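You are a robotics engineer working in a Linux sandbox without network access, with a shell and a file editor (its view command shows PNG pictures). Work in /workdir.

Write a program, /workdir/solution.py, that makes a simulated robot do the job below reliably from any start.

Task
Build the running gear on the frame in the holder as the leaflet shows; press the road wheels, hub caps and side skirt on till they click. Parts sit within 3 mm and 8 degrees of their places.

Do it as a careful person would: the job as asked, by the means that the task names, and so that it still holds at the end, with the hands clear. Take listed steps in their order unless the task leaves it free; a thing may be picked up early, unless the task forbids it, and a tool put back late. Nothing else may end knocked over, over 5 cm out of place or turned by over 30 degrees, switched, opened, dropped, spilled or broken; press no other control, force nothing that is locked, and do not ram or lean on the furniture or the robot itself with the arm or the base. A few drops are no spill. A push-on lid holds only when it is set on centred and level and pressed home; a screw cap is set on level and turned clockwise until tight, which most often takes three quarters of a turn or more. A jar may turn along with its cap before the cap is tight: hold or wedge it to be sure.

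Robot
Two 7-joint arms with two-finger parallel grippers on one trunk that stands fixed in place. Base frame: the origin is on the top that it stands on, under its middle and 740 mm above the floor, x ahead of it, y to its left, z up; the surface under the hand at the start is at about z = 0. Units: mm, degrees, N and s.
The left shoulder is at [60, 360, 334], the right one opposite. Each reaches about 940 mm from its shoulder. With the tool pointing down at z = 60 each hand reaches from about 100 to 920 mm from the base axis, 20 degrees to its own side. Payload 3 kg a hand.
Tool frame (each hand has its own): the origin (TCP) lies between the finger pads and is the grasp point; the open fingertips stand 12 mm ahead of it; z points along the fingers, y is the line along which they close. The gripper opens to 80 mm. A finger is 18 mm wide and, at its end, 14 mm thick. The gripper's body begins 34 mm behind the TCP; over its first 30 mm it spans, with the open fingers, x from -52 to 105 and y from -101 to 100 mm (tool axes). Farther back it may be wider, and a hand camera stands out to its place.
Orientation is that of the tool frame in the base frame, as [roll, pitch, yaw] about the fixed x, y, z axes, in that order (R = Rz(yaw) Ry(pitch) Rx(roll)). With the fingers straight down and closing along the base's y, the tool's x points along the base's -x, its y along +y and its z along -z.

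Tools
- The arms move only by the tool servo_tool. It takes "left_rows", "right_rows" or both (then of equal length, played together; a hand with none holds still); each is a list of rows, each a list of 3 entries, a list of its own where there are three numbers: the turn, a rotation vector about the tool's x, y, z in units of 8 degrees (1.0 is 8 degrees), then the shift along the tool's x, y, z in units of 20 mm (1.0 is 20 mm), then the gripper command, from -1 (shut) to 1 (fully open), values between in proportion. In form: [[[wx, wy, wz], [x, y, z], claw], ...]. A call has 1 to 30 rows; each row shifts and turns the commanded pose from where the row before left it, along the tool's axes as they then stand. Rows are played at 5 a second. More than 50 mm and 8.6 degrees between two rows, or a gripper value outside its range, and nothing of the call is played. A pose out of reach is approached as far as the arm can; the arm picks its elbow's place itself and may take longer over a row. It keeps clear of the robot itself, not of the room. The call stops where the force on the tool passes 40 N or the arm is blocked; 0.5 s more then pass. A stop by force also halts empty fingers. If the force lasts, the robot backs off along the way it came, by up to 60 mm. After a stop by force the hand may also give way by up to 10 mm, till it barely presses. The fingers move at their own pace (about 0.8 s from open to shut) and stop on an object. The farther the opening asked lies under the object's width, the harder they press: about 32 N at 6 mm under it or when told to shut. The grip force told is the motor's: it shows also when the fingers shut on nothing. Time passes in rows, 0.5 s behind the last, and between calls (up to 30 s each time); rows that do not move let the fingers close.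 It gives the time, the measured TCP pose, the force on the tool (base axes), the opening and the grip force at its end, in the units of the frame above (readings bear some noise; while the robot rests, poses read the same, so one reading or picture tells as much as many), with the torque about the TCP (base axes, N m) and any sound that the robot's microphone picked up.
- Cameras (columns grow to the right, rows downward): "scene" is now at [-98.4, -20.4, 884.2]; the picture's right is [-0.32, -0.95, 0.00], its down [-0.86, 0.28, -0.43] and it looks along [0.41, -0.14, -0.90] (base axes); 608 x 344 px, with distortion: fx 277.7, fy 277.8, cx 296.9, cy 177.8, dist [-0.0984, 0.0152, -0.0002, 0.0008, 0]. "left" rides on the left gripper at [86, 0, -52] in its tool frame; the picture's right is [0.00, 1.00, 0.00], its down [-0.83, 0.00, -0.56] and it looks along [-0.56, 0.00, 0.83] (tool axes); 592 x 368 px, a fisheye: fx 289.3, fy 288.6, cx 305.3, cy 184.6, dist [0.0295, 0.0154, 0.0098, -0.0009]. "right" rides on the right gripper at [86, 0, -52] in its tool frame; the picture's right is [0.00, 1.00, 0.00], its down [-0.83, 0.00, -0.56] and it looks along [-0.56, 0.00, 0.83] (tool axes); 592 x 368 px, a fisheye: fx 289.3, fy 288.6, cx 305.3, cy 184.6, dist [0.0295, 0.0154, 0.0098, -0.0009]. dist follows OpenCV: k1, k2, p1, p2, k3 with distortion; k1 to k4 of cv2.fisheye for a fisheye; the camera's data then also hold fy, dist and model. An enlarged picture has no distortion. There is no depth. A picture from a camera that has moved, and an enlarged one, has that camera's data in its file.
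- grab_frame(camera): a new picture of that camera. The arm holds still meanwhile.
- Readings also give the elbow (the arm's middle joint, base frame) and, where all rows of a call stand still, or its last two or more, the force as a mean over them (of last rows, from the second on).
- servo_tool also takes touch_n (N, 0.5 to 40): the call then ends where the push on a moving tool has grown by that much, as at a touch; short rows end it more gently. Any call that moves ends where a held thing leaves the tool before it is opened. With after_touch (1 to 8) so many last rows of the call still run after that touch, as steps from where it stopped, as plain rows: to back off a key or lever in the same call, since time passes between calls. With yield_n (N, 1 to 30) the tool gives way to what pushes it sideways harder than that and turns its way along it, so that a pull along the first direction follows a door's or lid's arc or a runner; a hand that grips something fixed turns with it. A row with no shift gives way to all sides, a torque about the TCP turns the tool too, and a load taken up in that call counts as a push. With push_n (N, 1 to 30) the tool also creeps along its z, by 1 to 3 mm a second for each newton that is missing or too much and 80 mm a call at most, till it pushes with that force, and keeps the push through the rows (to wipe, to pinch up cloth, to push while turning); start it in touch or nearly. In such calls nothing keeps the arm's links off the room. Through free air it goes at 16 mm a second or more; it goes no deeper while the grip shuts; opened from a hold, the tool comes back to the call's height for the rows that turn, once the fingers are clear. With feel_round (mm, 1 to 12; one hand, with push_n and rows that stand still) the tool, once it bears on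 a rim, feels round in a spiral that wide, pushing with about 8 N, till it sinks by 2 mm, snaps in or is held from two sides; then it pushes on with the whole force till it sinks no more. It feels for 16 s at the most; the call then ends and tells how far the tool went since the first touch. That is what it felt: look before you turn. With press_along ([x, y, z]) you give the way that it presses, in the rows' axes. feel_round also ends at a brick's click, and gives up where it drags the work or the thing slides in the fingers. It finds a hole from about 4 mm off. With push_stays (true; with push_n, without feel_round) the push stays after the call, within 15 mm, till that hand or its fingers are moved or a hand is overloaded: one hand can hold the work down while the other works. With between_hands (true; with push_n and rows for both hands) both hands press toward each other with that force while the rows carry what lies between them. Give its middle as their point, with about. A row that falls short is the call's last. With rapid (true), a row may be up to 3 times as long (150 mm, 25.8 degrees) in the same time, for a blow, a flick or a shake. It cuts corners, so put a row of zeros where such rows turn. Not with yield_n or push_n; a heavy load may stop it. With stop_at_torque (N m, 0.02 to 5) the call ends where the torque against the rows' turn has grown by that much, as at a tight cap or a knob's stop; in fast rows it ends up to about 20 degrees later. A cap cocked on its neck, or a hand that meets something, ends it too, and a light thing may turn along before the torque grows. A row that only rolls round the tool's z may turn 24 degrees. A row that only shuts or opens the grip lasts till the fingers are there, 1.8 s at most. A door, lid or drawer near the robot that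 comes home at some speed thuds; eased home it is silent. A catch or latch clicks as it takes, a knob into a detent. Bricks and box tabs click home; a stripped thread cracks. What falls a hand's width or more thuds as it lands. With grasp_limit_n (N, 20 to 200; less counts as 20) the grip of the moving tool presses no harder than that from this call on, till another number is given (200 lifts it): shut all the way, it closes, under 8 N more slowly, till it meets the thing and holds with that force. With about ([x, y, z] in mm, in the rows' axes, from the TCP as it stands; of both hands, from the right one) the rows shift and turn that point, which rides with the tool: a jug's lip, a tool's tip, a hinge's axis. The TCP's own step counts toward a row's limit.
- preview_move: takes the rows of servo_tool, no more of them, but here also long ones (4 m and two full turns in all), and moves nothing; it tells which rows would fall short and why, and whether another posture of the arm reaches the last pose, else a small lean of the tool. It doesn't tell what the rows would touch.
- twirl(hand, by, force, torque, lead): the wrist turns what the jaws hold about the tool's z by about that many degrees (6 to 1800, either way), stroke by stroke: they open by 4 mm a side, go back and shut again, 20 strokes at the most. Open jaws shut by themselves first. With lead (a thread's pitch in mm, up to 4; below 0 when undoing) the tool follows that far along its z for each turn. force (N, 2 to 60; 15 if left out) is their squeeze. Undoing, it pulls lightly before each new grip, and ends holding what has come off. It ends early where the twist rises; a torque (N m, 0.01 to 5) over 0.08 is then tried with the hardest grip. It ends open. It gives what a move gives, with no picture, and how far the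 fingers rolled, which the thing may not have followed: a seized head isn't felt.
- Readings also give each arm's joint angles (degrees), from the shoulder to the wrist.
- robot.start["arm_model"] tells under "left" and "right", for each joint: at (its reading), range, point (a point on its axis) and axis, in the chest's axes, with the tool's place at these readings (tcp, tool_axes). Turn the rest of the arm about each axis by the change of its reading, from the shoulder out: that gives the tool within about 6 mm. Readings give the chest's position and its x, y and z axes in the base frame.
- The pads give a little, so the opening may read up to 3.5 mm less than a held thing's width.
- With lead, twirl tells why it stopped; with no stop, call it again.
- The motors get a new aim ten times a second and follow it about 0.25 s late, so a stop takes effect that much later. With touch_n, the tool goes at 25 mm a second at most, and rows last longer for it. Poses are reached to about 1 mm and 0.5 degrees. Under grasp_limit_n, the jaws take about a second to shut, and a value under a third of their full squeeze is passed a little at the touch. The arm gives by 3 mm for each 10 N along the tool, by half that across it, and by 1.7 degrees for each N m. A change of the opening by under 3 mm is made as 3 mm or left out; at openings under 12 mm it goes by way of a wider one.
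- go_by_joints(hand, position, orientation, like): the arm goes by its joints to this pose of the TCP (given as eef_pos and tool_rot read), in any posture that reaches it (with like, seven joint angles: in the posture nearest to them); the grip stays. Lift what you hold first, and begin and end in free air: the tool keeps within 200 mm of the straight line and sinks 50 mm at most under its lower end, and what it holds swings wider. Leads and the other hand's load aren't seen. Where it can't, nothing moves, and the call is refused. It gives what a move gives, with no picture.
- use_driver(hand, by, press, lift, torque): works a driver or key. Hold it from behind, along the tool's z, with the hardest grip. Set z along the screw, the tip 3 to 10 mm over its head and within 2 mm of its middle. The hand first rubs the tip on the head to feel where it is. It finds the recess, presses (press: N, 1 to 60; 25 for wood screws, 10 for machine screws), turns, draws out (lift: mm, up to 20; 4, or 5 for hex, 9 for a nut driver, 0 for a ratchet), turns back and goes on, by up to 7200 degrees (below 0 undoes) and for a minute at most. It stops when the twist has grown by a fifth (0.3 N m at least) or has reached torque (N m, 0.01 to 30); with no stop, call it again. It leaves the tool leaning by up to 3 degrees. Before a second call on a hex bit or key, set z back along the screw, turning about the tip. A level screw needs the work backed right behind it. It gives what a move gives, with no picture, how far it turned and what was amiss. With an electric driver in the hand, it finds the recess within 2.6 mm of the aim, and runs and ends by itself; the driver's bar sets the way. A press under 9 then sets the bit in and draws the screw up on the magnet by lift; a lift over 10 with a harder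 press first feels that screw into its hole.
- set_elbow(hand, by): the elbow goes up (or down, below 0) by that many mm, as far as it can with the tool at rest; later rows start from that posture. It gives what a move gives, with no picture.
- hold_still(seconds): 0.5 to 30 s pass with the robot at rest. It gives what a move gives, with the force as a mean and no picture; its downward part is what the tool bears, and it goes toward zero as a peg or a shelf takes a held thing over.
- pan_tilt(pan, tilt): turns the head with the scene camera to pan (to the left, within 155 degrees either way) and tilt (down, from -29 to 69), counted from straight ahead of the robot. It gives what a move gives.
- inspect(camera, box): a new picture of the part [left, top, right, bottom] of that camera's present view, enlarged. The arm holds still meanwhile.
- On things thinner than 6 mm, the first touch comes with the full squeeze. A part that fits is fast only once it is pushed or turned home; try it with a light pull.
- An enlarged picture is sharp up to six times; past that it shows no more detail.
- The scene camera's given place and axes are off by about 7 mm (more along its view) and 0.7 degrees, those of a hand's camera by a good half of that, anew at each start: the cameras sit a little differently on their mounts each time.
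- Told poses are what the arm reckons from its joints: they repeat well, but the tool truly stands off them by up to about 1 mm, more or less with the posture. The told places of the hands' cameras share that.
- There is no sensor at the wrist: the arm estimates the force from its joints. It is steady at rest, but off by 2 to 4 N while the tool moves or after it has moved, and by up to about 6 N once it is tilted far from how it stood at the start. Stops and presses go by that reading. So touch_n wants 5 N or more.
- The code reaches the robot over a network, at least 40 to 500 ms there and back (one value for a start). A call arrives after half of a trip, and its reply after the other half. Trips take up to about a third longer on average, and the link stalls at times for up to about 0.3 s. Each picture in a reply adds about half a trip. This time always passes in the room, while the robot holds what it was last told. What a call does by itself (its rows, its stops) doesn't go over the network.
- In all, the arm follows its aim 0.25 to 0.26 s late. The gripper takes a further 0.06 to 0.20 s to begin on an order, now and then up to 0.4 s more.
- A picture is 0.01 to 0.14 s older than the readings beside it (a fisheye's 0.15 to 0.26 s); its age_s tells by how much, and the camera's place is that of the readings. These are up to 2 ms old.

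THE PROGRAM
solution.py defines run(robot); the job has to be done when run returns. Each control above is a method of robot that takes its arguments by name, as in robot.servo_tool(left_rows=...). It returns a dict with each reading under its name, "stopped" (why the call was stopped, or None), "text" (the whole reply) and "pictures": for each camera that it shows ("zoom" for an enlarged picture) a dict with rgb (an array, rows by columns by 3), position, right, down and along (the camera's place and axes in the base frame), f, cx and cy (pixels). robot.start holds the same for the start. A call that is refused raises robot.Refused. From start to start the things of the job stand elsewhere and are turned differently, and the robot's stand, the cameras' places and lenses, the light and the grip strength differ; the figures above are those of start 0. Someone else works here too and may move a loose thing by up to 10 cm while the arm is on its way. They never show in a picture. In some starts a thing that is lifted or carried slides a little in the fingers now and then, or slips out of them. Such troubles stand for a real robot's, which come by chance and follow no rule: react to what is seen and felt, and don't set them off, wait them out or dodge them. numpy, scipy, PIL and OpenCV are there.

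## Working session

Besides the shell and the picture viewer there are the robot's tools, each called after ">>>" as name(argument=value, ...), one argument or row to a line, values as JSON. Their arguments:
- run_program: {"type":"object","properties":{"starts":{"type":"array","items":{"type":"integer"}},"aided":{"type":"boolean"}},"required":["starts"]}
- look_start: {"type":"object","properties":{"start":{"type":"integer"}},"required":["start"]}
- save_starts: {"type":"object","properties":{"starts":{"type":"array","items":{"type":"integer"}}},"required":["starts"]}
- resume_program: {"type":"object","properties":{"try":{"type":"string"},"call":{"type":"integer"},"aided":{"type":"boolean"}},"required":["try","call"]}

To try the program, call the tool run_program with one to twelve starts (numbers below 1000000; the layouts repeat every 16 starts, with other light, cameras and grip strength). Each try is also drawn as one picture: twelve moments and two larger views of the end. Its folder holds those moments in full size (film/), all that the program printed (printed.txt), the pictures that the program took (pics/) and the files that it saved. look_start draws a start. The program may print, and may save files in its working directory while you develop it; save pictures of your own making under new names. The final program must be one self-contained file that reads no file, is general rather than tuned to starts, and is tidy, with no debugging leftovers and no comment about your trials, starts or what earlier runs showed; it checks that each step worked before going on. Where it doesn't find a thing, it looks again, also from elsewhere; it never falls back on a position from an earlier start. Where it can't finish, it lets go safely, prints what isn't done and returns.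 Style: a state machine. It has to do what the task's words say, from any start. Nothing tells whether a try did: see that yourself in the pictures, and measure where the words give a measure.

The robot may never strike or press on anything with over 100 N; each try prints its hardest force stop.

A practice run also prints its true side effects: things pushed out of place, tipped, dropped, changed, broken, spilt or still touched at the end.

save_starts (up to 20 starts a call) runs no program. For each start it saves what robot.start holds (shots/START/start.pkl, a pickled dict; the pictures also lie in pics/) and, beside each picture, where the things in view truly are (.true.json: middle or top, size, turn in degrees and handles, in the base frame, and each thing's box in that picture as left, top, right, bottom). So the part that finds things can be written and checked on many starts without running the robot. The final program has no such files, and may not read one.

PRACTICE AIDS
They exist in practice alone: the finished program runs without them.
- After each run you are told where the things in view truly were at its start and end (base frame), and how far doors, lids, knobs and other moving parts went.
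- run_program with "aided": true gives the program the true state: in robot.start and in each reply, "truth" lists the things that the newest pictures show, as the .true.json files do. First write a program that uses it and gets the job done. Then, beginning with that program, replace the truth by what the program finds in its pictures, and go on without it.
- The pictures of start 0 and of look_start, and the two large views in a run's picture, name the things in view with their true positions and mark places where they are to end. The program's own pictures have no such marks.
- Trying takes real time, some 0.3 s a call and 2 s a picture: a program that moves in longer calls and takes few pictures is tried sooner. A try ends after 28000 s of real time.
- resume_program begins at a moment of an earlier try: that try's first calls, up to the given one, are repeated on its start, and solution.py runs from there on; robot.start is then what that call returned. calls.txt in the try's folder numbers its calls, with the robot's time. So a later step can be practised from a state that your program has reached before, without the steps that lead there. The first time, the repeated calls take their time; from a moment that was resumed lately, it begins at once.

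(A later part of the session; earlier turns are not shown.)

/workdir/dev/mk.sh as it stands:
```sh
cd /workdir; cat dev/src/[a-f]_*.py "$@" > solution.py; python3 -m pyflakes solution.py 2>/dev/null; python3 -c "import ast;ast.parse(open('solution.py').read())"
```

```bash
cd /workdir && cat dev/src/e_table.py
```

```text
# ------------------------------------------------------------------ the table

@dataclass(eq=False)
class Seat:
    """A place on the frame.

    The part meets it with its underside at the height `entry`, and goes home with that many
    clicks under the force.
    """
    name: str
    kind: Kind
    place: np.ndarray
    entry: float
    force: float
    clicks: int
    is_filled: bool = False
    is_fast: bool = False


def seats_in_order():
    wheels = sorted(enumerate(WHEEL_PINS[::-1], 1), key=lambda item: (item[1][1] < 0, abs(item[1][1])))
    return [
        *(Seat(f'road wheel {number}', WHEEL, pose(*pin, 15), WHEEL_PIN_TOP, 25, 1)
          for number, pin in wheels),
        Seat('sprocket', SPROCKET, pose(*SPROCKET_PIN, 15), END_PIN_TOP, 8, 0),
        Seat('idler', IDLER, pose(*IDLER_PIN, 15), END_PIN_TOP, 8, 0),
        Seat('front hub cap', CAP, pose(*IDLER_PIN, 31.5), END_PIN_TOP, 16, 1),
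        Seat('rear hub cap', CAP, pose(*SPROCKET_PIN, 31.5), END_PIN_TOP, 16, 1),
        Seat('track', TRACK, pose(-6, 0, 14), 42, 8, 0),
        Seat('side skirt', SKIRT, pose(20, 0, 33), POST_TOP, 25, 1),
    ]


def shows_seated(view, frame, seat):
    kind, place = seat.kind.in_full(), composed(frame, seat.place)
    at, support, _ = fit_thing(view, kind, place, (1.5, 1.5, 0.7, 1, 0, 0), 3, None if kind.is_round else [0])
    return support > 0.55 * kind.least and apart(at, place) < 3


# Obstacles are rows (x, y, top): points with all that lies below them taken as solid.

def obstacle_of(part):
    return to_base(part.at, raised(np.vstack([part.kind.outline, np.zeros(4)]), part.top() - part.at[2]))


HOLDER = np.vstack([
    raised(rectangle(50.3, 178, 4), 8), raised(rectangle(12, 200, 5), 10),
    raised(rectangle(42.7, 170.6, 4), PLATE_TOP + 0.5),
    *(raised(circle(3, pin, 8), WHEEL_PIN_TOP) for pin in WHEEL_PINS),
    *(raised(circle(4, pin, 8), END_PIN_TOP) for pin in (IDLER_PIN, SPROCKET_PIN)),
    *(raised(circle(6, post, 16), POST_TOP) for post in POSTS),
])

TRAY_RIM = np.vstack([raised(grown(TRAY.outline, by), TRAY.height) for by in (0, -3)])

LEAFLET_FACE = np.array([(-30 + LEAFLET_LEAN * z, y, z) for y in np.linspace(-215, 215, 30)
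                         for z in (*range(0, 90, 3), *range(90, LEAFLET_TOP + 10, 10))])

WALLS = np.vstack([raised(segment(*ends, 15), z) for z in (40, 100, 170, 250, 400)
                   for ends in (((360, 700), (360, -650)), ((360, -650), (-300, -650)))])

HEAD_POLE = np.vstack([raised(rectangle(65, 35, 6), 40),
                       *(raised(rectangle(35, 35, 6), z) for z in (120, 250, 900))])


def robot_body(arms):
    bases = np.vstack([circle(100, arm.base) for arm in arms])
    return np.vstack([HEAD_POLE, *(raised(bases, z) for z in (60, 120, 250, 400))])


class Table:
    """What is known of the things on the table."""

    def __init__(self, frame, arms):
        self.frame, self.seats, self.robot_body = frame, seats_in_order(), robot_body(arms)
        self.leaflet, self.trays, self.loose = None, [], []

    def area(self):
        return 70, self.frame[0] + 320, self.frame[1] - 640, self.frame[1] + 600

    def floor(self, at):
        """The height of what a part lies on there."""
        def lies_on(kind, place):
            return (np.abs(to_local(place, at[:3])[:2]) < (kind.width / 2, kind.length / 2)).all()

        if lies_on(FRAME, self.frame):
            return PLATE_TOP
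        return TRAY_FLOOR if any(lies_on(TRAY, tray) for tray in self.trays) else MAT_TOP

    def is_at_frame(self, at):
        return (np.abs(to_local(self.frame, at[:3])[:2]) < (70, 200)).all()

    def wanted(self):
        return Counter(seat.kind for seat in self.seats if not seat.is_filled)

    def note(self, views, area, kinds):
        """Records the loose parts of these kinds that the views show, and returns them."""
        seen = [Part(kind, at) for kind in kinds
                for at in find(views, kind, area, self.floor, self.wanted()[kind] + 2)
                if self.may_lie(kind, at)]
        for part in seen:
            only_one = sum(seat.kind is part.kind for seat in self.seats) == 1
            self.loose = [other for other in self.loose if other in seen
                          or not (apart(other.at, part.at) < 12 or only_one and other.kind is part.kind)]
            if not (only_one and any(other.kind is part.kind for other in self.loose)):
                self.loose.append(part)
        return [part for part in seen if part in self.loose]

    def known(self):
        """All parts whose places are known, built in or loose."""
        return [Part(seat.kind, composed(self.frame, seat.place))
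                for seat in self.seats if seat.is_filled] + self.loose

    def may_lie(self, kind, at):
        """Rules out parts that are built in or closely examined, and those that the leaflet pictures."""
        if self.leaflet is not None:
            x, y, _ = to_local(self.leaflet, at[:3])
            if x > -30 and abs(y) < 270:
                return False
        return all(apart(at, part.at) > 14 for part in self.known()
                   if part.kind is kind and (part.is_examined or part not in self.loose))

    def obstacles(self, but=None):
        points = [self.robot_body, WALLS + self.frame[:3], to_base(self.frame, HOLDER)]
        points += [to_base(tray, TRAY_RIM) for tray in self.trays]
        points += [obstacle_of(part) for part in self.known() if part is not but]
        if self.leaflet is not None:
            points.append(to_base(self.leaflet, LEAFLET_FACE))
        return np.vstack(points)


# Shapes are rows (x0, x1, half width, bottom): boxes that are open toward the top.

def hand_shape(opening):
    return np.array([(-9, 9, opening / 2 + 14, -FINGERTIP), (-10.5, 10.5, opening / 2 + 26, 7),
                     (-35, 35, 93, 34), (-35, 35, 101, 44), (-105, 52, 25, 34)])


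def clearance(shape, at, obstacles):
    """The room that the shape has at that pose, up to 30 mm; below 0 where it collides."""
    reach = np.abs(shape[:, :3]).max() + 70 + 2 * abs(at[4])
    near = obstacles[(np.abs(obstacles[:, :2] - at[:2]) < reach).all(1)]
    if abs(at[4]) > 15:
        near = np.vstack([near[near[:, 2] > depth] - (0, 0, depth) for depth in (0, 12, 24)])
    x, y, z = to_local(at, near).T[..., None]
    x0, x1, half_width, bottom = shape.T
    room = np.maximum(np.maximum(x0 - x, x - x1), np.maximum(np.abs(y) - half_width, bottom - z))
    return room.min(initial=30.0)


def route(table, arm, start, goal, shape):
    """Stops from one raised pose to another: straight, or by way of a lane along the frame."""
    obstacles, z = table.obstacles(), max(min(start[2], 200), min(goal[2], 200))
    routes = [[goal]]
    for x in table.frame[0] + np.array([50, 20, -10, -35, -60]):
        leave, arrive = pose(x, start[1], z, *start[3:]), pose(x, goal[1], z, *goal[3:])
        turn = [pose(x, table.frame[1], z, *at[3:]) for at in (start, goal)]
        routes += [[leave, goal], [arrive, goal], [leave, arrive, goal], [leave, *turn, arrive, goal]]

    def legs(stops):
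        return zip([start] + stops, stops)

    def room(stops):
        poses = [at for here, there in legs(stops) for at in np.linspace(
            here, there, int(np.linalg.norm((there - here) * (1, 1, 1, 3, 0, 0)) / 15) + 2)]
        strain = max(map(arm.strain, poses)) - max(arm.strain(start), arm.strain(goal))
        return min(enough, *(clearance(shape, at, obstacles) for at in poses)) - strain / 8

    enough = min(12.0, clearance(shape, start, obstacles), clearance(shape, goal, obstacles))
    routes.sort(key=lambda stops: sum(apart(*leg) + 10 for leg in legs(stops)))
    return next((stops for stops in routes if room(stops) > enough - 0.5), None) or max(routes, key=room)


# ------------------------------------------------------------------ planning

@dataclass(frozen=True)
class Handling:
    """How a kind is held: the TCP's height over its underside and the gap that it leaves.

    A long part is held off its middle by one of the offsets, so that the camera sees an end.
    It is looked at in the fingers that far `aside` from its seat, where it stands out. One that
    doesn't click is pressed again at the spots.
    """
    height: float
    gap: float
    offsets: tuple = (0,)
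    aside: float = 0
    spots: tuple = ((0, 0),)


HANDLING = {
    WHEEL: Handling(14.5, 30.8), IDLER: Handling(14.5, 27), SPROCKET: Handling(14.5, 26.8),
    CAP: Handling(14.5, 13.9), TRACK: Handling(14.5, 52.8, (56, 48, 40, 30), aside=-120),
    SKIRT: Handling(13.5, 33, (15, 8, 25), spots=((3, 72), (3, -72))),
}
LEAST_ROOM = 2.5

# How far the hand may pitch and roll with its fingertips on the table.
PITCHES, ROLL = np.array([-32, -20, -12, 0, 12, 20, 32, 48]), 25
TIPS_BACK = 113  # a part that is let go with more tilt than this falls on its top


class Purpose(Enum):
    SEAT = auto()
    STAGE = auto()
    DRAG = auto()
    HOOK = auto()


@dataclass(eq=False)
class Plan:
    """An arm takes a part at `grip`, a pose in the part's frame, and brings it to the goal.

    The hand may lean sideways by a few degrees while it takes the part, to gain room.
    A fallen part still has the plan's tilt at the goal.
    """
    purpose: Purpose
    arm: Arm
    part: Part
    grip: np.ndarray
    lean: float
    opening: float
    room: float
    goal: np.ndarray = None
    tilt: float = 0.0

    def hand(self, at):
        return self.arm.unwound(composed(at, self.grip))

    def start(self):
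        return leaning(self.hand(self.part.at), self.lean)

    def ending_at(self, place):
        """The plan that lays the part on the place, as nearly upright as the hand can tip it."""
        kind, fallen = self.part.kind, rotation(pose(pitch=self.part.tilt))
        yaw, limits = (self.grip[3], PITCHES[[0, -1]] - self.grip[4]) if kind.is_round else (0, (-ROLL, ROLL))
        x, _, z = fallen[:, 2] @ rotation(pose(yaw=yaw))
        turn = composed(pose(yaw=yaw, pitch=np.clip(-np.degrees(np.arctan2(x, z)), *limits)), pose(yaw=-yaw))
        tilt = np.degrees(np.arccos(np.clip(rotation(turn)[2] @ fallen[:, 2], -1, 1)))
        if tilt > TIPS_BACK:
            turn, tilt = pose(), abs(self.part.tilt)
        middle = composed(place, turn + pose(z=kind.rise(tilt)))
        return replace(self, goal=composed(middle, pose(z=-kind.height / 2)), tilt=tilt)

    def may_end(self, obstacles):
        hand = self.hand(self.goal)
        return self.arm.may_take(hand) and clearance(hand_shape(self.opening), hand, obstacles) > 6

    def cost(self):
        start, kind, arm = self.start(), self.part.kind, self.arm
        offset = HANDLING[kind].offsets[0] * (self.purpose is Purpose.SEAT)
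        return (4 * max(0, 6 - self.room) - self.room / 10 + 3 * (self.opening < kind.width + 12) + abs(self.lean)
                + abs(np.hypot(*self.grip[:2]) - offset) / 5 + abs(start[3] - arm.easy_yaw) / 15
                + (apart(start, arm.base) + apart(start, self.goal)) / 60 + 2 * arm.is_parked
                + (arm.strain(start) + arm.strain(self.hand(self.goal))) / 2
                + 5 * (self.purpose is not Purpose.SEAT) + abs(self.grip[4]) / 4 + min(self.tilt, 140) / 2 + self.grip[2] / 4)


def leaning(hand, lean):
    return hand + pose(z=abs(lean) / 4, roll=lean)


def grasps(purpose, arms, part, offsets, obstacles, pitches=(0,)):
    """The ways to take the part that leave the hand some room."""
    kind, rise = part.kind, part.kind.rise(part.tilt)
    yaws, leans = (range(0, 360, 15), [0]) if kind.is_round else ((-90, 90), (0, 4, -4))
    lowest = HANDLING[kind].height - FINGERTIP + kind.height / 2 - rise
    spare = (max(5.5, rise - 9) if kind.is_round else max(0, 2 * rise - 8)) * part.is_examined
    heights, least_room = {lowest, lowest + spare}, 0 if part.is_examined else LEAST_ROOM
    for yaw, offset, lean, pitch, height in product(yaws, offsets, leans, pitches, heights):
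        tips = pose(-offset, 0, height + abs(pitch) / 9, pitch=pitch)
        grip = composed(pose(yaw=yaw), composed(tips, pose(z=FINGERTIP)))
        hand = leaning(composed(part.at, grip), lean)
        takers = [arm for arm in arms if arm.may_take(hand)]
        for opening in kind.width + np.array([16, 10, 6]) if takers else ():
            room = clearance(hand_shape(opening), hand, obstacles)
            if room > least_room:
                yield from (Plan(purpose, arm, part, grip, lean, opening, room) for arm in takers)
            if room > 6:
                break


def seating_plans(table, arms, part, seat, obstacles):
    """Plans that bring the part straight to its seat, with the hand at its easy yaw there."""
    place = composed(table.frame, seat.place)
    for plan in grasps(Purpose.SEAT, arms, part, HANDLING[part.kind].offsets, obstacles):
        plan.goal = pose(*place[:3], plan.arm.easy_yaw - plan.grip[3]) if part.kind.is_round else place
        if abs(plan.hand(plan.goal)[3] - plan.arm.easy_yaw) < 45:
            yield plan


def free_places(table, part, shifts, turns, obstacles):
    """Poses off the frame where the part would lie clear of other things, the nearest first."""
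    kind = part.kind
    shape = np.array([(-kind.width / 2, kind.width / 2, kind.length / 2, -1)])
    changes = sorted(product(shifts, turns), key=lambda change: np.hypot(*change[0]) + abs(change[1]))
    for (x, y), turn in changes:
        at = pose(part.at[0] + x, part.at[1] + y, 0, part.at[3] + turn)
        at[2] = table.floor(at)
        if not table.is_at_frame(at) and clearance(shape, at, obstacles) > 8:
            yield at


def lane_shifts(table, part):
    """Shifts that bring a part to the lane between the robot and the frame."""
    return [table.frame[:2] - part.at[:2] + shift
            for shift in product(range(-190, -100, 20), range(-60, 61, 30))]


def table_shifts(table, part):
    """Shifts that bring a part to places all round the frame."""
    return [table.frame[:2] - part.at[:2] + shift
            for shift in product(range(-250, 280, 25), range(-525, 526, 25))]


def bench(arm, places, pitches, obstacles):
    """The first of the places, with a yaw, where the arm may hold its hand upright and at these pitches."""
    def suits(hand):
        return not arm.strain(hand) and arm.may_take(hand) and clearance(hand_shape(48), hand, obstacles) > 5

    tips = [composed(pose(z=4, pitch=by), pose(z=FINGERTIP)) for by in {0, *pitches}]
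    choices = product(range(len(places)), (0, 45, -45, 90, -90, 135, -135, 180))
    for rank, turn in sorted(choices, key=lambda choice: choice[0] + abs(choice[1])):
        at = pose(*places[rank][:3], arm.easy_yaw + turn)
        if all(suits(composed(at, tip)) for tip in tips):
            return at
    return None


def fetching_plans(table, arms, part, obstacles):
    """Plans that take a small part with a pitched hand, and stand it up within easy reach."""
    roomy = np.array([(-45, 45, 45, 14), (-25, 25, 25, 1)])
    places = [at for at in free_places(table, part, table_shifts(table, part), [0], obstacles)
              if clearance(roomy, at, obstacles) > 0]
    bench_for = cache(lambda arm, *pitches: bench(arm, places, pitches, obstacles))
    for plan in grasps(Purpose.STAGE, arms, part, [0], obstacles, PITCHES):
        trial = plan.ending_at(pose())
        needed = trial.hand(trial.goal)[4]
        pitch = min(PITCHES[PITCHES * np.sign(needed) > abs(needed) - 1], key=abs, default=0)
        at = bench_for(plan.arm, pitch, PITCHES[-1] if trial.tilt > TIPS_BACK else 0)
        if at is not None:
            yield plan.ending_at(at - pose(yaw=plan.grip[3]))


def looks_at(table, arm, kind, place):
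    """Up to three poses from which the arm's camera sees the place from different sides."""
    def suits(look):
        return arm.strain(look) < 15 and arm.may_take(look) and clearance(hand_shape(80), look, obstacles) > 8

    obstacles, looks = table.obstacles(), []
    for turn in (0, 60, -60, 120, -120, 180):
        over = arm.unwound(pose(*place[:2], 100 if kind.is_round else 190, arm.easy_yaw + turn))
        looks += islice(filter(suits, (composed(over, pose(x)) for x in (0, -40, 40, -80, -120))), 1)
    return sorted(looks[:3], key=lambda look: look[3])


def staging_plans(table, arms, part, seat, obstacles):
    """Plans that lay a long part down again where it can be taken as its seat needs it."""
    offsets = np.linspace(-0.3, 0.3, 7) * part.kind.length
    plans = list(grasps(Purpose.STAGE, arms, part, offsets, obstacles))
    turns = wrapped(table.frame[3] - part.at[3] + np.array([0, 25, -25, 155, -155]))
    for at in free_places(table, part, lane_shifts(table, part), turns, obstacles) if plans else ():
        onward = seating_plans(table, arms, Part(part.kind, at), seat, obstacles)
        if any(plan.room > 12 and plan.arm.winding(plan.start())[0] < 190 for plan in onward):
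            fitting = [plan for plan in (plan.ending_at(at) for plan in plans) if plan.may_end(obstacles)]
            if fitting:
                return fitting
    return []


def dragging_plans(table, arms, part, obstacles):
    """Plans that slide a flat part by two fingertips on its top to where the hand has more room."""
    def room(at):
        plans = grasps(Purpose.SEAT, arms, Part(part.kind, at), HANDLING[part.kind].offsets[:1], obstacles)
        return min(9, max((plan.room for plan in plans), default=0)) - apart(at, part.at) / 100

    shifts = [(x, 0) for x in range(-70, 70, 2)]
    skew = wrapped(table.frame[3] - part.at[3], 180)
    goal = max(free_places(table, part, shifts, [skew], obstacles), key=room, default=part.at)
    if room(part.at) > 3.5 or room(goal) < LEAST_ROOM:
        return
    for arm, yaw, x in product(arms, (0, 180), (0, -8)):
        grip = composed(pose(yaw=yaw), pose(x, 0, part.kind.height + FINGERTIP + abs(part.tilt) / 6))
        hand = composed(part.at, grip)
        hand_room = clearance(hand_shape(80), hand, obstacles)
        if arm.may_take(hand) and hand_room > LEAST_ROOM:
            yield Plan(Purpose.DRAG, arm, part, grip, 0, 80.0, hand_room, goal)


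def hooking_plans(table, arms, part, obstacles):
    """Plans that pull a track off the frame's near edge, by two fingertips in its loop."""
    x = to_local(table.frame, part.at[:3])[0]
    places = free_places(table, part, [(to - x, 0) for to in (-125, -145)], [0], obstacles)
    for place, arm, yaw in product(islice(places, int(-70 < x < -30)), arms, (0, 180)):
        hand = pose(part.at[0] - 4, part.at[1], 10 + FINGERTIP, part.at[3] + yaw)
        grip, goal = composed(inverted(part.at), hand), pose(*place[:2], *part.at[2:])
        plan = Plan(Purpose.HOOK, arm, part, grip, 0, 80.0, 6, goal)
        if arm.may_take(hand) and plan.may_end(obstacles):
            yield plan


def plans_for(table, arms, seat, cost=Plan.cost):
    """Plans toward filling the seat, the best first."""
    def best(plans):
        ranked = sorted(plans, key=cost)
        return ranked[:3] + [plan for plan in ranked[3:] if plan.arm is not ranked[0].arm][:3] + ranked[3:99:8]

    parts = [(part, table.obstacles(but=part)) for part in table.loose if part.kind is seat.kind]
    direct = []
    for part, obstacles in parts:
        plans = [] if part.tilt else list(seating_plans(table, arms, part, seat, obstacles))
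        if part.kind.is_round and all(plan.arm.strain(plan.start()) for plan in plans):
            plans += fetching_plans(table, arms, part, obstacles)
        direct += plans
    yield from best(direct)
    for part, obstacles in parts:
        if part.kind.is_round:
            yield from best(fetching_plans(table, arms, part, obstacles))
            continue
        if part.kind is SKIRT and abs(part.tilt) < 40 and part.at[2] < PLATE_TOP + 5:
            yield from best(dragging_plans(table, arms, part, obstacles))
        hooks = hooking_plans(table, arms, part, obstacles) if part.kind is TRACK else []
        yield from best([*hooks, *staging_plans(table, arms, part, seat, obstacles)])
```

```bash
cd /workdir && sed -n 1,300p dev/src/f_job.py
```

```text
# ------------------------------------------------------------------ the job

class State(Enum):
    SURVEY = auto()
    CALIBRATE = auto()
    SEARCH = auto()
    SWEEP = auto()
    HUNT = auto()
    EXAMINE = auto()
    CHOOSE = auto()
    APPROACH = auto()
    DRAG = auto()
    HOOK = auto()
    GRASP = auto()
    CARRY = auto()
    ALIGN = auto()
    TURN_OVER = auto()
    INSERT = auto()
    PRESS = auto()
    RELEASE = auto()
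    CHECK = auto()
    TAMP = auto()
    SET_DOWN = auto()
    RECOVER = auto()
    INSPECT = auto()
    WITHDRAW = auto()
    END = auto()


# How often a state may be entered for one seat before the job is given up.
PATIENCE = {State.SURVEY: 3, State.CALIBRATE: 3, State.SEARCH: 5, State.SWEEP: 2, State.TAMP: 3,
            State.TURN_OVER: 4, State.CHOOSE: 45, State.APPROACH: 25, State.ALIGN: 25, State.EXAMINE: 25}
USUAL_PATIENCE = 12

HEAD_AIMS = [(0, 62), (20, 62), (-20, 62)]
CARRY_HEIGHT, LOOK_HEIGHT = 75.0, 150.0
HANDOVER = pose(400, 0, 300)


class Job:
    """The state machine. Each state is a method that returns the next state."""

    def __init__(self, robot):
        self.robot, self.arms = robot, [Arm(robot, 'left'), Arm(robot, 'right')]
        self.table, self.visits = None, Counter()
        self.head_picture, self.frame_picture = None, None
        self.head_mount, self.head_cast = np.zeros(6), np.zeros(2)
        self.earlier_views = []  # the table as the head saw it before the present part was moved
        self.suspects = []     # places where a lost part may lie
        self.plan = None       # what is being done for the present seat
        self.tried = []        # the poses at which a hand has tried to take a part for this seat
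        self.fresh = []        # the parts that the working hand has just seen
        self.held = None       # the held part's pose in the hand's frame
        self.clicks_before = 0

    @property
    def seat(self):
        return next((seat for seat in self.table.seats if not seat.is_filled), None)

    @property
    def arm(self):
        return self.plan.arm

    def run(self):
        state = State.SURVEY
        while state is not State.END:
            self.visits[state] += 1
            if self.visits[state] > PATIENCE.get(state, USUAL_PATIENCE):
                state = State.WITHDRAW
            try:
                state = getattr(self, state.name.lower())()
            except self.robot.Refused as refusal:
                print(f'The robot refused a move: {refusal}')
                state = State.END if state is State.WITHDRAW else State.RECOVER
        self.report()

    def report(self):
        undone = [seat.name + (' (no click heard)' if seat.is_filled else '')
                  for seat in (self.table.seats if self.table else seats_in_order())
                  if not (seat.is_filled and seat.is_fast)]
        print('Not done: ' + ', '.join(undone) if undone else 'The running gear is complete.')

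    # ---- moves and looks that several states share

    def shape(self, arm):
        """The hand's shape, with that of the part that it holds."""
        shape = hand_shape(arm.opening)
        if self.held is not None and arm is self.arm:
            kind, (x, _, z) = self.plan.part.kind, self.held[:3]
            shape = np.vstack([shape, (x - kind.length / 2, x + kind.length / 2, kind.width / 2, z)])
        return shape

    def way(self, arm, goal, height):
        """Stops that lead up to at least that height, across with an upright hand, and down to the goal."""
        start, over = (at_height(at, max(at[2], height)) for at in (arm.aim, arm.unwound(goal)))
        leave, arrive = (at if arm.strain(pose(*at[:4])) else pose(*at[:4]) for at in (start, over))
        across = route(self.table, arm, leave, arrive, self.shape(arm)) if self.table else []
        return [start, leave, *across, over, at_height(over, goal[2])]

    def hub(self, arm):
        """A pose in free air over the frame, from which the arm may move by its joints."""
        return pose(self.table.frame[0] - 20, self.table.frame[1], 170, arm.easy_yaw)

    def park(self, arm):
        if not arm.is_parked:
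            if self.table:
                arm.go(*self.way(arm, self.hub(arm), CARRY_HEIGHT), rest=0)
            rest = arm.rest_pose
            arm.is_parked = arm.swing_to(rest) or arm.go(*self.way(arm, rest, rest[2]))

    def untwist(self, arm):
        """Work near its own base winds an arm's shoulder up; this brings the elbow back on top."""
        if arm.is_twisted:
            arm.go(*self.way(arm, self.hub(arm), CARRY_HEIGHT + 25), rest=0)
            arm.swing_to(self.hub(arm))

    def take_turn(self, arm):
        """Gets the other arm out of this one's way."""
        for other in self.arms:
            if other is not arm:
                self.park(other)

    def travel(self, arm, goal, height=CARRY_HEIGHT, **options):
        self.take_turn(arm)
        arm.is_parked = False
        if apart(goal, arm.aim) > 100:
            self.untwist(arm)
        return arm.go(*self.way(arm, goal, height), **options)

    def head_zoom(self, middle, half_x, half_y):
        """An enlarged picture of that part of the table from the head camera."""
        wide = View(self.head_picture)
        corners = wide.project(middle + np.array(list(product((-half_x, half_x), (-half_y, half_y), [0]))))
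        box = np.r_[np.maximum(corners.min(0), 0), np.minimum(corners.max(0), wide.size)]
        return self.robot.inspect(camera='scene', box=box.astype(int).tolist())['pictures']['zoom']

    def look_round(self, arm, place, reach):
        """Notes the loose parts that the hand's camera shows within reach of the place."""
        area = np.repeat(place[:2], 2) + reach * np.array([-1, 1, -1, 1])
        kinds = [kind for kind in self.table.wanted() if kind.is_round or kind is self.seat.kind]
        self.fresh = self.table.note([arm.view()], area, kinds)

    def holds_anything(self):
        return self.held is not None and self.arm.gap > 2

    def still_holds(self):
        """Tells whether the fingers hold the part, and squarely unless it has fallen."""
        part, gap = self.plan.part, self.arm.gap
        return gap > 2 if part.tilt else abs(gap - HANDLING[part.kind].gap) < 2.5

    def seat_pose(self):
        """The seat's pose as the working arm reckons it."""
        return composed(self.arm.frame, self.seat.place)

    def hand_for(self, at, lift=0.0):
        """The hand's pose that brings the held part upright to a pose, or that far above it."""
        return self.arm.unwound(composed(at + pose(z=lift), inverted(self.held)))

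    def hand_over_seat(self, lift):
        place = self.seat_pose()
        if self.seat.kind.is_round:
            place[3] = self.arm.aim[3] + self.held[3]
        return self.hand_for(place, lift)

    def underside(self):
        return composed(self.arm.at, self.held)[2]

    def see_held(self, view):
        """Measures the part's pose in the fingers, where it may have slid or tipped."""
        arm, kind = self.arm, self.plan.part.kind.in_full()

        def in_hand(values):
            return composed(values * (1, 1, 1, 0, 1, 0), pose(yaw=values[3]))

        guess, spread = pose(*self.held[:4]), (5, 2, 1.5, 3, 1.5 if kind.is_round else 6, 0)
        fits = [fit_thing(view, kind, guess + pose(pitch=pitch), spread, span,
                          None if kind.is_round else [0], lambda values: composed(arm.at, in_hand(values)))
                for pitch, span in ((0, 3), (0, 10), (6, 5), (-6, 5))]
        values, support, _ = max(fits, key=lambda fit: fit[1] - abs(fit[0][4]) / 100)
        if kind.is_round:
            values[3] = guess[3]
        if support > 0.45:
            self.held = in_hand(values)
        return support > 0.45

    def head_view(self):
        """The frame as the head sees it, with both hands out of the way."""
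        for arm in self.arms:
            self.park(arm)
        return View(self.head_zoom(self.table.frame[:3], 90, 200), self.head_mount, self.head_cast)

    def table_views(self):
        """The whole table as the head sees it, with both hands out of the way."""
        for arm in self.arms:
            self.park(arm)
        return [View(self.head_zoom(np.array([360, self.table.frame[1] + y, 0]), 280, 250),
                     self.head_mount, self.head_cast) for y in (350, 0, -350)]

    # ---- the states

    def survey(self):
        """Finds the frame and the leaflet with the head camera."""
        for arm in self.arms:
            arm.rise_to(max(arm.aim[2], 350), rest=0)
            self.park(arm)
        pan, tilt = HEAD_AIMS[self.visits[State.SURVEY] - 1]
        self.robot.pan_tilt(pan=pan, tilt=tilt)
        self.head_picture = self.robot.grab_frame(camera='scene')['pictures']['scene']
        for place in likely_places(View(self.head_picture), FRAME, (150, 700, -500, 500), 0, 3):
            self.frame_picture = self.head_zoom(place[:3] + (40, 0, 0), 200, 360)
            view = View(self.frame_picture)
            frame, support, _ = fit_thing(view, FRAME, place, (30, 30, 15, 5, 0, 0), 12)
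            if support > 0.6:
                self.head_cast = colour_cast(view, frame)
                self.table = Table(at_height(frame, 0), self.arms)
                self.find_leaflet(View(self.frame_picture, cast=self.head_cast))
                return State.CALIBRATE
        return State.SURVEY

    def find_leaflet(self, view):
        x, y = self.table.frame[:2]
        found = find([view], LEAFLET, (x + 60, x + 330, y - 380, y + 380), lambda at: 0, 2)
        self.table.leaflet = found[0] if found else self.table.leaflet

    def calibrate(self):
        """Measures the bare frame with each hand's camera, and all cameras by the frame."""
        for arm in self.arms:
            if arm.frame is not None:
                continue
            pictures, arm.opening = [], 80.0
            for x, y, z, turn in ((10, 0, 150, 0), (-11, 100, 90, 1), (-11, -70, 90, 1)):
                place = pose(*(self.table.frame[:2] + (x, y * arm.side)), z, turn * arm.easy_yaw)
                self.travel(arm, place, rest=2)
                pictures.append(arm.picture())
            frame, mount, cast, support = calibrate(
                pictures, self.table.frame, (30, 30, 0.5, 3, 0, 0), (5, 5, 8, 0.5, 0.5, 0.5))
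            if support < 0.8:
                return State.SURVEY
            arm.frame, arm.mount, arm.cast = frame, mount, cast
        self.table.frame = np.mean([arm.frame for arm in self.arms], 0)
        _, self.head_mount, self.head_cast, _ = calibrate(
            [self.frame_picture], self.table.frame, np.zeros(6), (5, 5, 8, 0.7, 0.7, 0.7))
        self.find_leaflet(View(self.frame_picture, self.head_mount, self.head_cast))
        return State.SEARCH

    def search(self):
        """Finds the trays and all loose parts with the head camera."""
        table, views = self.table, self.table_views()
        self.earlier_views = self.earlier_views or views
        table.trays = find(views, TRAY, table.area(), lambda at: MAT_TOP, 2) or table.trays
        table.loose, self.fresh = [part for part in table.loose if part.is_examined], []
        table.note(views, table.area(), table.wanted())
        if self.visits[State.SEARCH] == 3:
            return State.HUNT
        return State.CHOOSE if any(part.kind is self.seat.kind for part in table.loose) else State.SWEEP

    def sweep(self):
        """Looks over the table with the hands' cameras for a part that the head doesn't see."""
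        for arm in self.arms:
            for x, y in ((-60, 40), (-30, 250), (60, 420)):
                place = pose(self.table.frame[0] + x, self.table.frame[1] + y * arm.side, 200)
                for yaw in (arm.easy_yaw, 2 * arm.easy_yaw):
                    if arm.may_take(place + pose(yaw=yaw)):
                        self.travel(arm, place + pose(yaw=yaw), 200, rest=2)
                        self.look_round(arm, place, 300)
                    if any(part.kind is self.seat.kind for part in self.fresh):
                        return State.CHOOSE
        return State.HUNT

    def hunt(self):
        """Looks for a part that has fallen, by what has changed on the table."""
        table, kind = self.table, self.seat.kind
        balls = [(part.at[:3] + (0, 0, z), kind.width / 2 + 5)
                 for part in table.known() if part.kind is kind for z in (0, kind.height)]
        change = Change(self.table_views(), self.earlier_views, balls)
        self.suspects = [lowered(change, kind, place, table.floor(place))
                         for place in likely_places(change, FALLEN[kind], table.area(), MAT_TOP, 3)]
        if self.plan and self.plan.part.kind is kind:
            self.suspects.append(self.plan.part.at * (1, 1, 1, 1, 0, 0))
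        return State.EXAMINE

    def examine(self):
        """Looks at a suspect place from several sides, to see whether and how the part lies there."""
        if not self.suspects:
            return State.SEARCH
        table, kind, place = self.table, self.seat.kind, self.suspects.pop(0)
        arm, looks = max(((arm, looks_at(table, arm, kind, place)) for arm in self.arms),
                         key=lambda choice: (len(choice[1]), -apart(place, choice[0].base)))
        arm.opening, self.fresh, views = 80.0, [], []
        for look in looks:
            self.travel(arm, look, look[2], rest=2)
            middle = to_local(arm.at, place[:3] + (0, 0, kind.height / 2))
            views.append(arm.close_view(middle, (200, 150)) if kind.is_round else arm.view())
        part = find_fallen(views, kind, place, View(self.head_picture)) if len(views) > 1 else None
        if part is None or any(np.linalg.norm((part.at - other.at)[:3]) < 6 for other in table.known()
                               if other.kind.is_round == kind.is_round):
            return State.EXAMINE
        table.loose.append(part)
```

```bash
cd /workdir && sed -n 300,600p dev/src/f_job.py
```

```text
        table.loose.append(part)
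        return State.CHOOSE

    def look_pose(self, plan):
        height = CARRY_HEIGHT if plan.part.kind.is_round else LOOK_HEIGHT
        return at_height(plan.hand(plan.part.at), max(height, plan.part.top() + 40))

    def is_over(self, plan):
        """Tells whether the hand stands over the plan's part and has just seen it."""
        look, hand = self.look_pose(plan), plan.arm.aim
        return plan.part in self.fresh and apart(look, hand) < 40 and abs(look[3] - hand[3]) < 35

    def cost(self, plan):
        """A fallen part comes first, a plan that is under way is kept, and a grip that failed is changed."""
        start = plan.start()
        repeats = sum(arm is plan.arm and (np.abs(start - at) < (20, 20, 20, 25, 10, 10)).all()
                      for arm, at in self.tried)
        is_stray = plan.part.is_examined or self.table.is_at_frame(plan.part.at)
        return plan.cost() - 8 * self.is_over(plan) - 100 * is_stray + 10 * repeats

    def choose(self):
        """Picks a part, an arm and a grip for the next seat."""
        if self.seat is None:
            return State.INSPECT
        for part in self.table.loose:
            if self.plan and part.kind is self.seat.kind and not part.tilt and apart(part.at, self.seat_pose()) < 4:
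                self.table.loose.remove(part)
                return State.TAMP
        if self.plan and not self.fresh:
            self.untwist(self.arm)
        for plan in plans_for(self.table, self.arms, self.seat, self.cost):
            arm, look = plan.arm, self.look_pose(plan)
            self.take_turn(arm)
            end = plan.hand(plan.goal)
            stops = [*self.way(arm, look, look[2]), plan.start(), look, at_height(end, look[2]), end]
            if arm.reaches(*stops):
                self.plan = plan
                return self.taking_state() if self.is_over(plan) else State.APPROACH
        return State.SEARCH

    def taking_state(self):
        return {Purpose.DRAG: State.DRAG, Purpose.HOOK: State.HOOK}.get(self.plan.purpose, State.GRASP)

    def approach(self):
        """Goes over the part and looks where it lies now."""
        plan, look = self.plan, self.look_pose(self.plan)
        self.arm.opening = plan.opening
        if not self.travel(self.arm, look, look[2], rest=2):
            self.tried.append((self.arm, plan.start()))
        if plan.part.is_examined:
            return self.taking_state()
        self.table.loose.remove(plan.part)
        self.look_round(self.arm, plan.part.at, 130 if plan.part.kind.is_round else 260)
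        return State.CHOOSE

    def come_down(self, hand, top):
        """Goes to just above a part's top and then feels its way down to the pose."""
        arm = self.arm
        above = at_height(hand, top + FINGERTIP + 5)
        arm.opening, self.fresh = self.plan.opening, []
        arrived = arm.go(at_height(hand, arm.aim[2]), at_height(above, above[2] + 15), rest=0)
        if arrived and not arm.touches_twice(above[2], pace=5):
            arm.settle(above, (0.5, 0.5, 3, 1, 1, 1))
            arm.touches_twice(hand[2] + max(0.0, arm.aim[2] - arm.at[2]))

    def leave_slid(self):
        """Draws back from a part that should now lie flat at the goal; the next approach checks that."""
        part, goal = self.plan.part, self.plan.goal
        part.at, part.tilt, part.is_examined = pose(*goal[:2], MAT_TOP, goal[3]), 0.0, False
        self.arm.rise_to(CARRY_HEIGHT, rest=0)
        return State.CHOOSE

    def drag(self):
        """Slides the skirt along under two fingertips."""
        arm, plan = self.arm, self.plan
        start, end = plan.start(), plan.hand(plan.goal)
        self.come_down(start - pose(z=5), plan.part.top())
        if abs(arm.at[2] - start[2]) < 3 + 2 * plan.part.is_examined:
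            arm.press(8, at_height(arm.aim + 1.05 * (end - start), arm.aim[2]), rest=1)
        return self.leave_slid()

    def hook(self):
        """Pulls the track along by two fingertips in its loop."""
        arm, plan = self.arm, self.plan
        self.tried.append((arm, plan.start()))
        self.come_down(plan.start(), plan.part.top())
        arm.rise_to(arm.at[2] + 1, rest=0)
        arm.go(at_height(plan.hand(plan.goal), arm.aim[2]), pace=4, touch_n=15)
        return self.leave_slid()

    def grasp(self):
        arm, part, start = self.arm, self.plan.part, self.plan.start()
        self.tried.append((arm, start))
        self.come_down(start, part.top())
        if arm.at[2] > start[2] + (4 if part.is_examined else 2.5):
            return State.RECOVER
        arm.grip(0)
        if not self.still_holds():
            return State.RECOVER
        self.table.loose.remove(part)
        self.held = inverted(self.plan.grip + pose(z=arm.at[2] - start[2] + abs(self.plan.lean) / 4))
        return State.CARRY

    def carry(self):
        arm, plan, kind = self.arm, self.plan, self.plan.part.kind
        height = CARRY_HEIGHT + (25 if plan.part.is_examined else 0 if kind.is_round else 8)
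        end = at_height(plan.hand(plan.goal), height)
        if plan.purpose is Purpose.SEAT and kind.is_round:
            end[2:4] = self.seat.entry + 10 - self.held[2], self.roomiest_yaw(plan.hand(plan.goal))
        elif plan.purpose is Purpose.SEAT:
            end[0] += HANDLING[kind].aside
        arrived = self.travel(arm, end, height, rest=2)
        if not self.still_holds():
            return State.RECOVER
        return State.ALIGN if arrived and plan.purpose is Purpose.SEAT else State.SET_DOWN

    def roomiest_yaw(self, hand):
        shape, obstacles = hand_shape(self.seat.kind.width + 8), self.table.obstacles()
        above_plate = obstacles[(obstacles[:, 2] > 20) & (np.hypot(*(obstacles[:, :2] - hand[:2]).T) > 17)]
        return hand[3] + max((0, 8, -8, 16, -16), key=lambda turn: min(
            4, clearance(shape, hand + pose(yaw=turn), above_plate)))

    def align(self):
        """Brings the held part over its seat, by where it is seen to sit in the fingers."""
        arm, seat = self.arm, self.seat
        view = arm.close_view() if seat.kind.is_round else arm.view()
        if not self.see_held(view) or np.abs(self.held[4:]).max() > 10:
            return State.SET_DOWN
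        if seat.kind is SKIRT and not shows_print(view, composed(arm.at, self.held)):
            return State.TURN_OVER
        hover = self.hand_over_seat(seat.entry + 2 - seat.place[2])
        if not seat.kind.is_round:
            arm.go(at_height(hover, arm.aim[2]), hover + pose(z=15), pace=20, rest=0)
        arm.go(at_height(hover, arm.aim[2]), hover, pace=5, rest=0)
        arm.settle(hover, (0.25, 0.25, 1.2, 2 if seat.kind.is_round else 0.1, 0.5, 0.5))
        return State.INSERT if self.still_holds() else State.RECOVER

    def turn_over(self):
        """Passes a skirt that is upside down to the other hand, which takes it from the other face."""
        giver, taker = self.arm, next(arm for arm in self.arms if arm is not self.arm)
        (x, _, z, yaw), handling = self.held[:4], HANDLING[SKIRT]
        beside = 35 if x > 35 else -35
        offer = HANDOVER + pose(roll=-90 * giver.side)
        take = composed(offer, pose(beside, 0, z + SKIRT.height - handling.height, roll=180))
        self.travel(giver, HANDOVER, HANDOVER[2], rest=0)
        taker.opening, taker.is_parked = SKIRT.width + 24, False
        is_offered = giver.go(offer, swing=6) and self.still_holds()
        if is_offered and taker.go(composed(take, pose(z=150)), composed(take, pose(z=40)), swing=6, rest=0):
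            taker.go(take, pace=5, touch_n=15)
            taker.settle(take, (2, 0.7, 0.7, 1, 1, 1))
            taker.grip(0)
        if abs(taker.gap - handling.gap) < 2.5:
            self.held = pose(x - beside, 0, -handling.height, -yaw)
            self.plan = replace(self.plan, arm=taker, grip=inverted(self.held))
        idle = giver if self.arm is taker else taker
        idle.grip(SKIRT.width + 24)
        idle.go(composed(idle.aim, pose(z=60)), pace=15, rest=0)
        idle.is_parked = idle.go(idle.rest_pose, swing=6, rest=0)
        self.arm.go(HANDOVER, swing=6, rest=0)
        return State.CARRY

    def insert(self):
        """Lowers the part onto its pins, and feels for them if it bears on top."""
        arm, seat = self.arm, self.seat
        self.clicks_before = arm.clicks
        arm.touch_down(self.hand_over_seat(0)[2], force=9, pace=2)
        if self.underside() > seat.place[2] + 3.2:
            arm.press(10, feel_round=3)
        if not self.still_holds():
            return State.RECOVER
        if self.underside() < seat.place[2] + 3.2 or arm.clicks > self.clicks_before:
            return State.PRESS
        arm.rise_to(seat.entry + 12 - self.held[2], pace=10, rest=0)
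        return State.CARRY if self.visits[State.INSERT] % 3 else State.SET_DOWN

    def press(self):
        self.arm.press(self.seat.force)
        return State.RELEASE

    def let_go(self, height):
        self.arm.grip(self.plan.part.kind.width + 8)
        self.held = None
        self.arm.go(at_height(self.arm.aim, self.arm.aim[2] + 25), pace=12, rest=0)
        self.arm.rise_to(height, rest=2)

    def release(self):
        self.let_go(CARRY_HEIGHT + 10)
        return State.CHECK

    def check(self):
        """Looks whether the part is on its seat; one that should click has to have been heard to."""
        arm, seat = self.arm, self.seat
        if not (seat.kind.is_round and shows_seated(arm.view(), arm.frame, seat)
                or shows_seated(self.head_view(), self.table.frame, seat)):
            return State.RECOVER
        seat.is_fast = arm.clicks - self.clicks_before >= seat.clicks
        if not seat.is_fast and self.visits[State.TAMP] < 2:
            return State.TAMP
        seat.is_filled = True
        if seat.kind is TRACK:
            self.earlier_views = self.table_views()
        self.visits, self.tried = Counter(), []
        return State.CHOOSE

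    def tamp(self):
        """Presses a part that hasn't clicked with the shut fingertips."""
        arm, seat, place = self.arm, self.seat, self.seat_pose()
        arm.grip(0)
        for x, y in HANDLING[seat.kind].spots:
            spot = pose(*to_base(place, (x, y, seat.kind.height + FINGERTIP)), arm.easy_yaw)
            self.travel(arm, spot + pose(z=9), rest=0)
            arm.touch_down(spot[2] - 3)
            arm.press(seat.force)
        arm.rise_to(CARRY_HEIGHT, rest=0)
        arm.opening = seat.kind.width + 16
        arm.rise_to(CARRY_HEIGHT + 10, rest=2)
        return State.CHECK

    def set_down(self):
        """Lays the held part down: where the plan wants it, where it lay, or on a free place."""
        arm, plan, table = self.arm, self.plan, self.table
        part, obstacles = plan.part, table.obstacles()
        places = [plan.goal] * (plan.purpose is Purpose.STAGE) + [part.at] * (not table.is_at_frame(part.at))
        places += [*free_places(table, part, lane_shifts(table, part), [0, 90, -90, 180], obstacles), part.at]
        opening = part.kind.width + 8
        for at in places:
            hand = self.hand_for(at)
            in_reach = arm.may_take(hand) and arm.strain(hand) < arm.strain(plan.start()) + 5
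            if in_reach and clearance(hand_shape(opening), hand, obstacles) > 5:
                break
        arrived = self.travel(arm, hand + pose(z=15), CARRY_HEIGHT + 25, rest=0)
        if not self.holds_anything():
            return State.RECOVER
        if not (arm.touch_down(hand[2] - 12, force=6) and self.underside() < at[2] + 18 or arrived):
            return State.SET_DOWN
        arm.rise_to(arm.at[2], rest=0)
        lies_as_planned = plan.purpose is Purpose.STAGE and not part.tilt and self.still_holds()
        self.let_go(CARRY_HEIGHT)
        plan.part = Part(part.kind, at)
        if not lies_as_planned:
            return State.HUNT
        table.loose.append(plan.part)
        return State.CHOOSE

    def recover(self):
        """Opens, draws back and looks afresh, after a miss, a knock or a slip."""
        if self.plan is None or self.seat is None:
            return State.WITHDRAW
        arm, part = self.arm, self.plan.part
        if self.holds_anything():
            return State.SET_DOWN
        self.held, was_missed = None, part in self.table.loose
        if was_missed:
            self.table.loose.remove(part)
        arm.grip(max(self.plan.opening, min(arm.gap + 6, 80)))
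        arm.rise_to(LOOK_HEIGHT, rest=2)
        if was_missed and not part.is_examined:
            self.look_round(arm, arm.at, 260)
            if any(other.kind is part.kind for other in self.fresh):
                return State.CHOOSE
        return State.HUNT

    def inspect(self):
        """Looks the finished work over; the caps and the skirt hide some of it."""
        view = self.head_view()
        for seat in self.table.seats:
            seat.is_filled = seat.kind in (IDLER, SPROCKET, TRACK) or shows_seated(view, self.table.frame, seat)
        return State.WITHDRAW

    def withdraw(self):
        for _ in range(3):
            if self.holds_anything():
                self.set_down()
        for arm in self.arms:
            self.park(arm)
        return State.END


def run(robot):
    Job(robot).run()
```

```bash
cd /workdir && sh dev/mk.sh dev/dbg.py && tail -5 solution.py && wc -l solution.py
```

```text
    return r
def run(robot):
    job = Job(_Rob(robot))
    try: job.run()
    finally: _pk.dump({a.name: (a.frame, a.mount, a.cast) for a in job.arms} | {'scene': (job.table.frame, job.head_mount, job.head_cast)}, open('cal.pkl', 'wb'))
1852 solution.py
```

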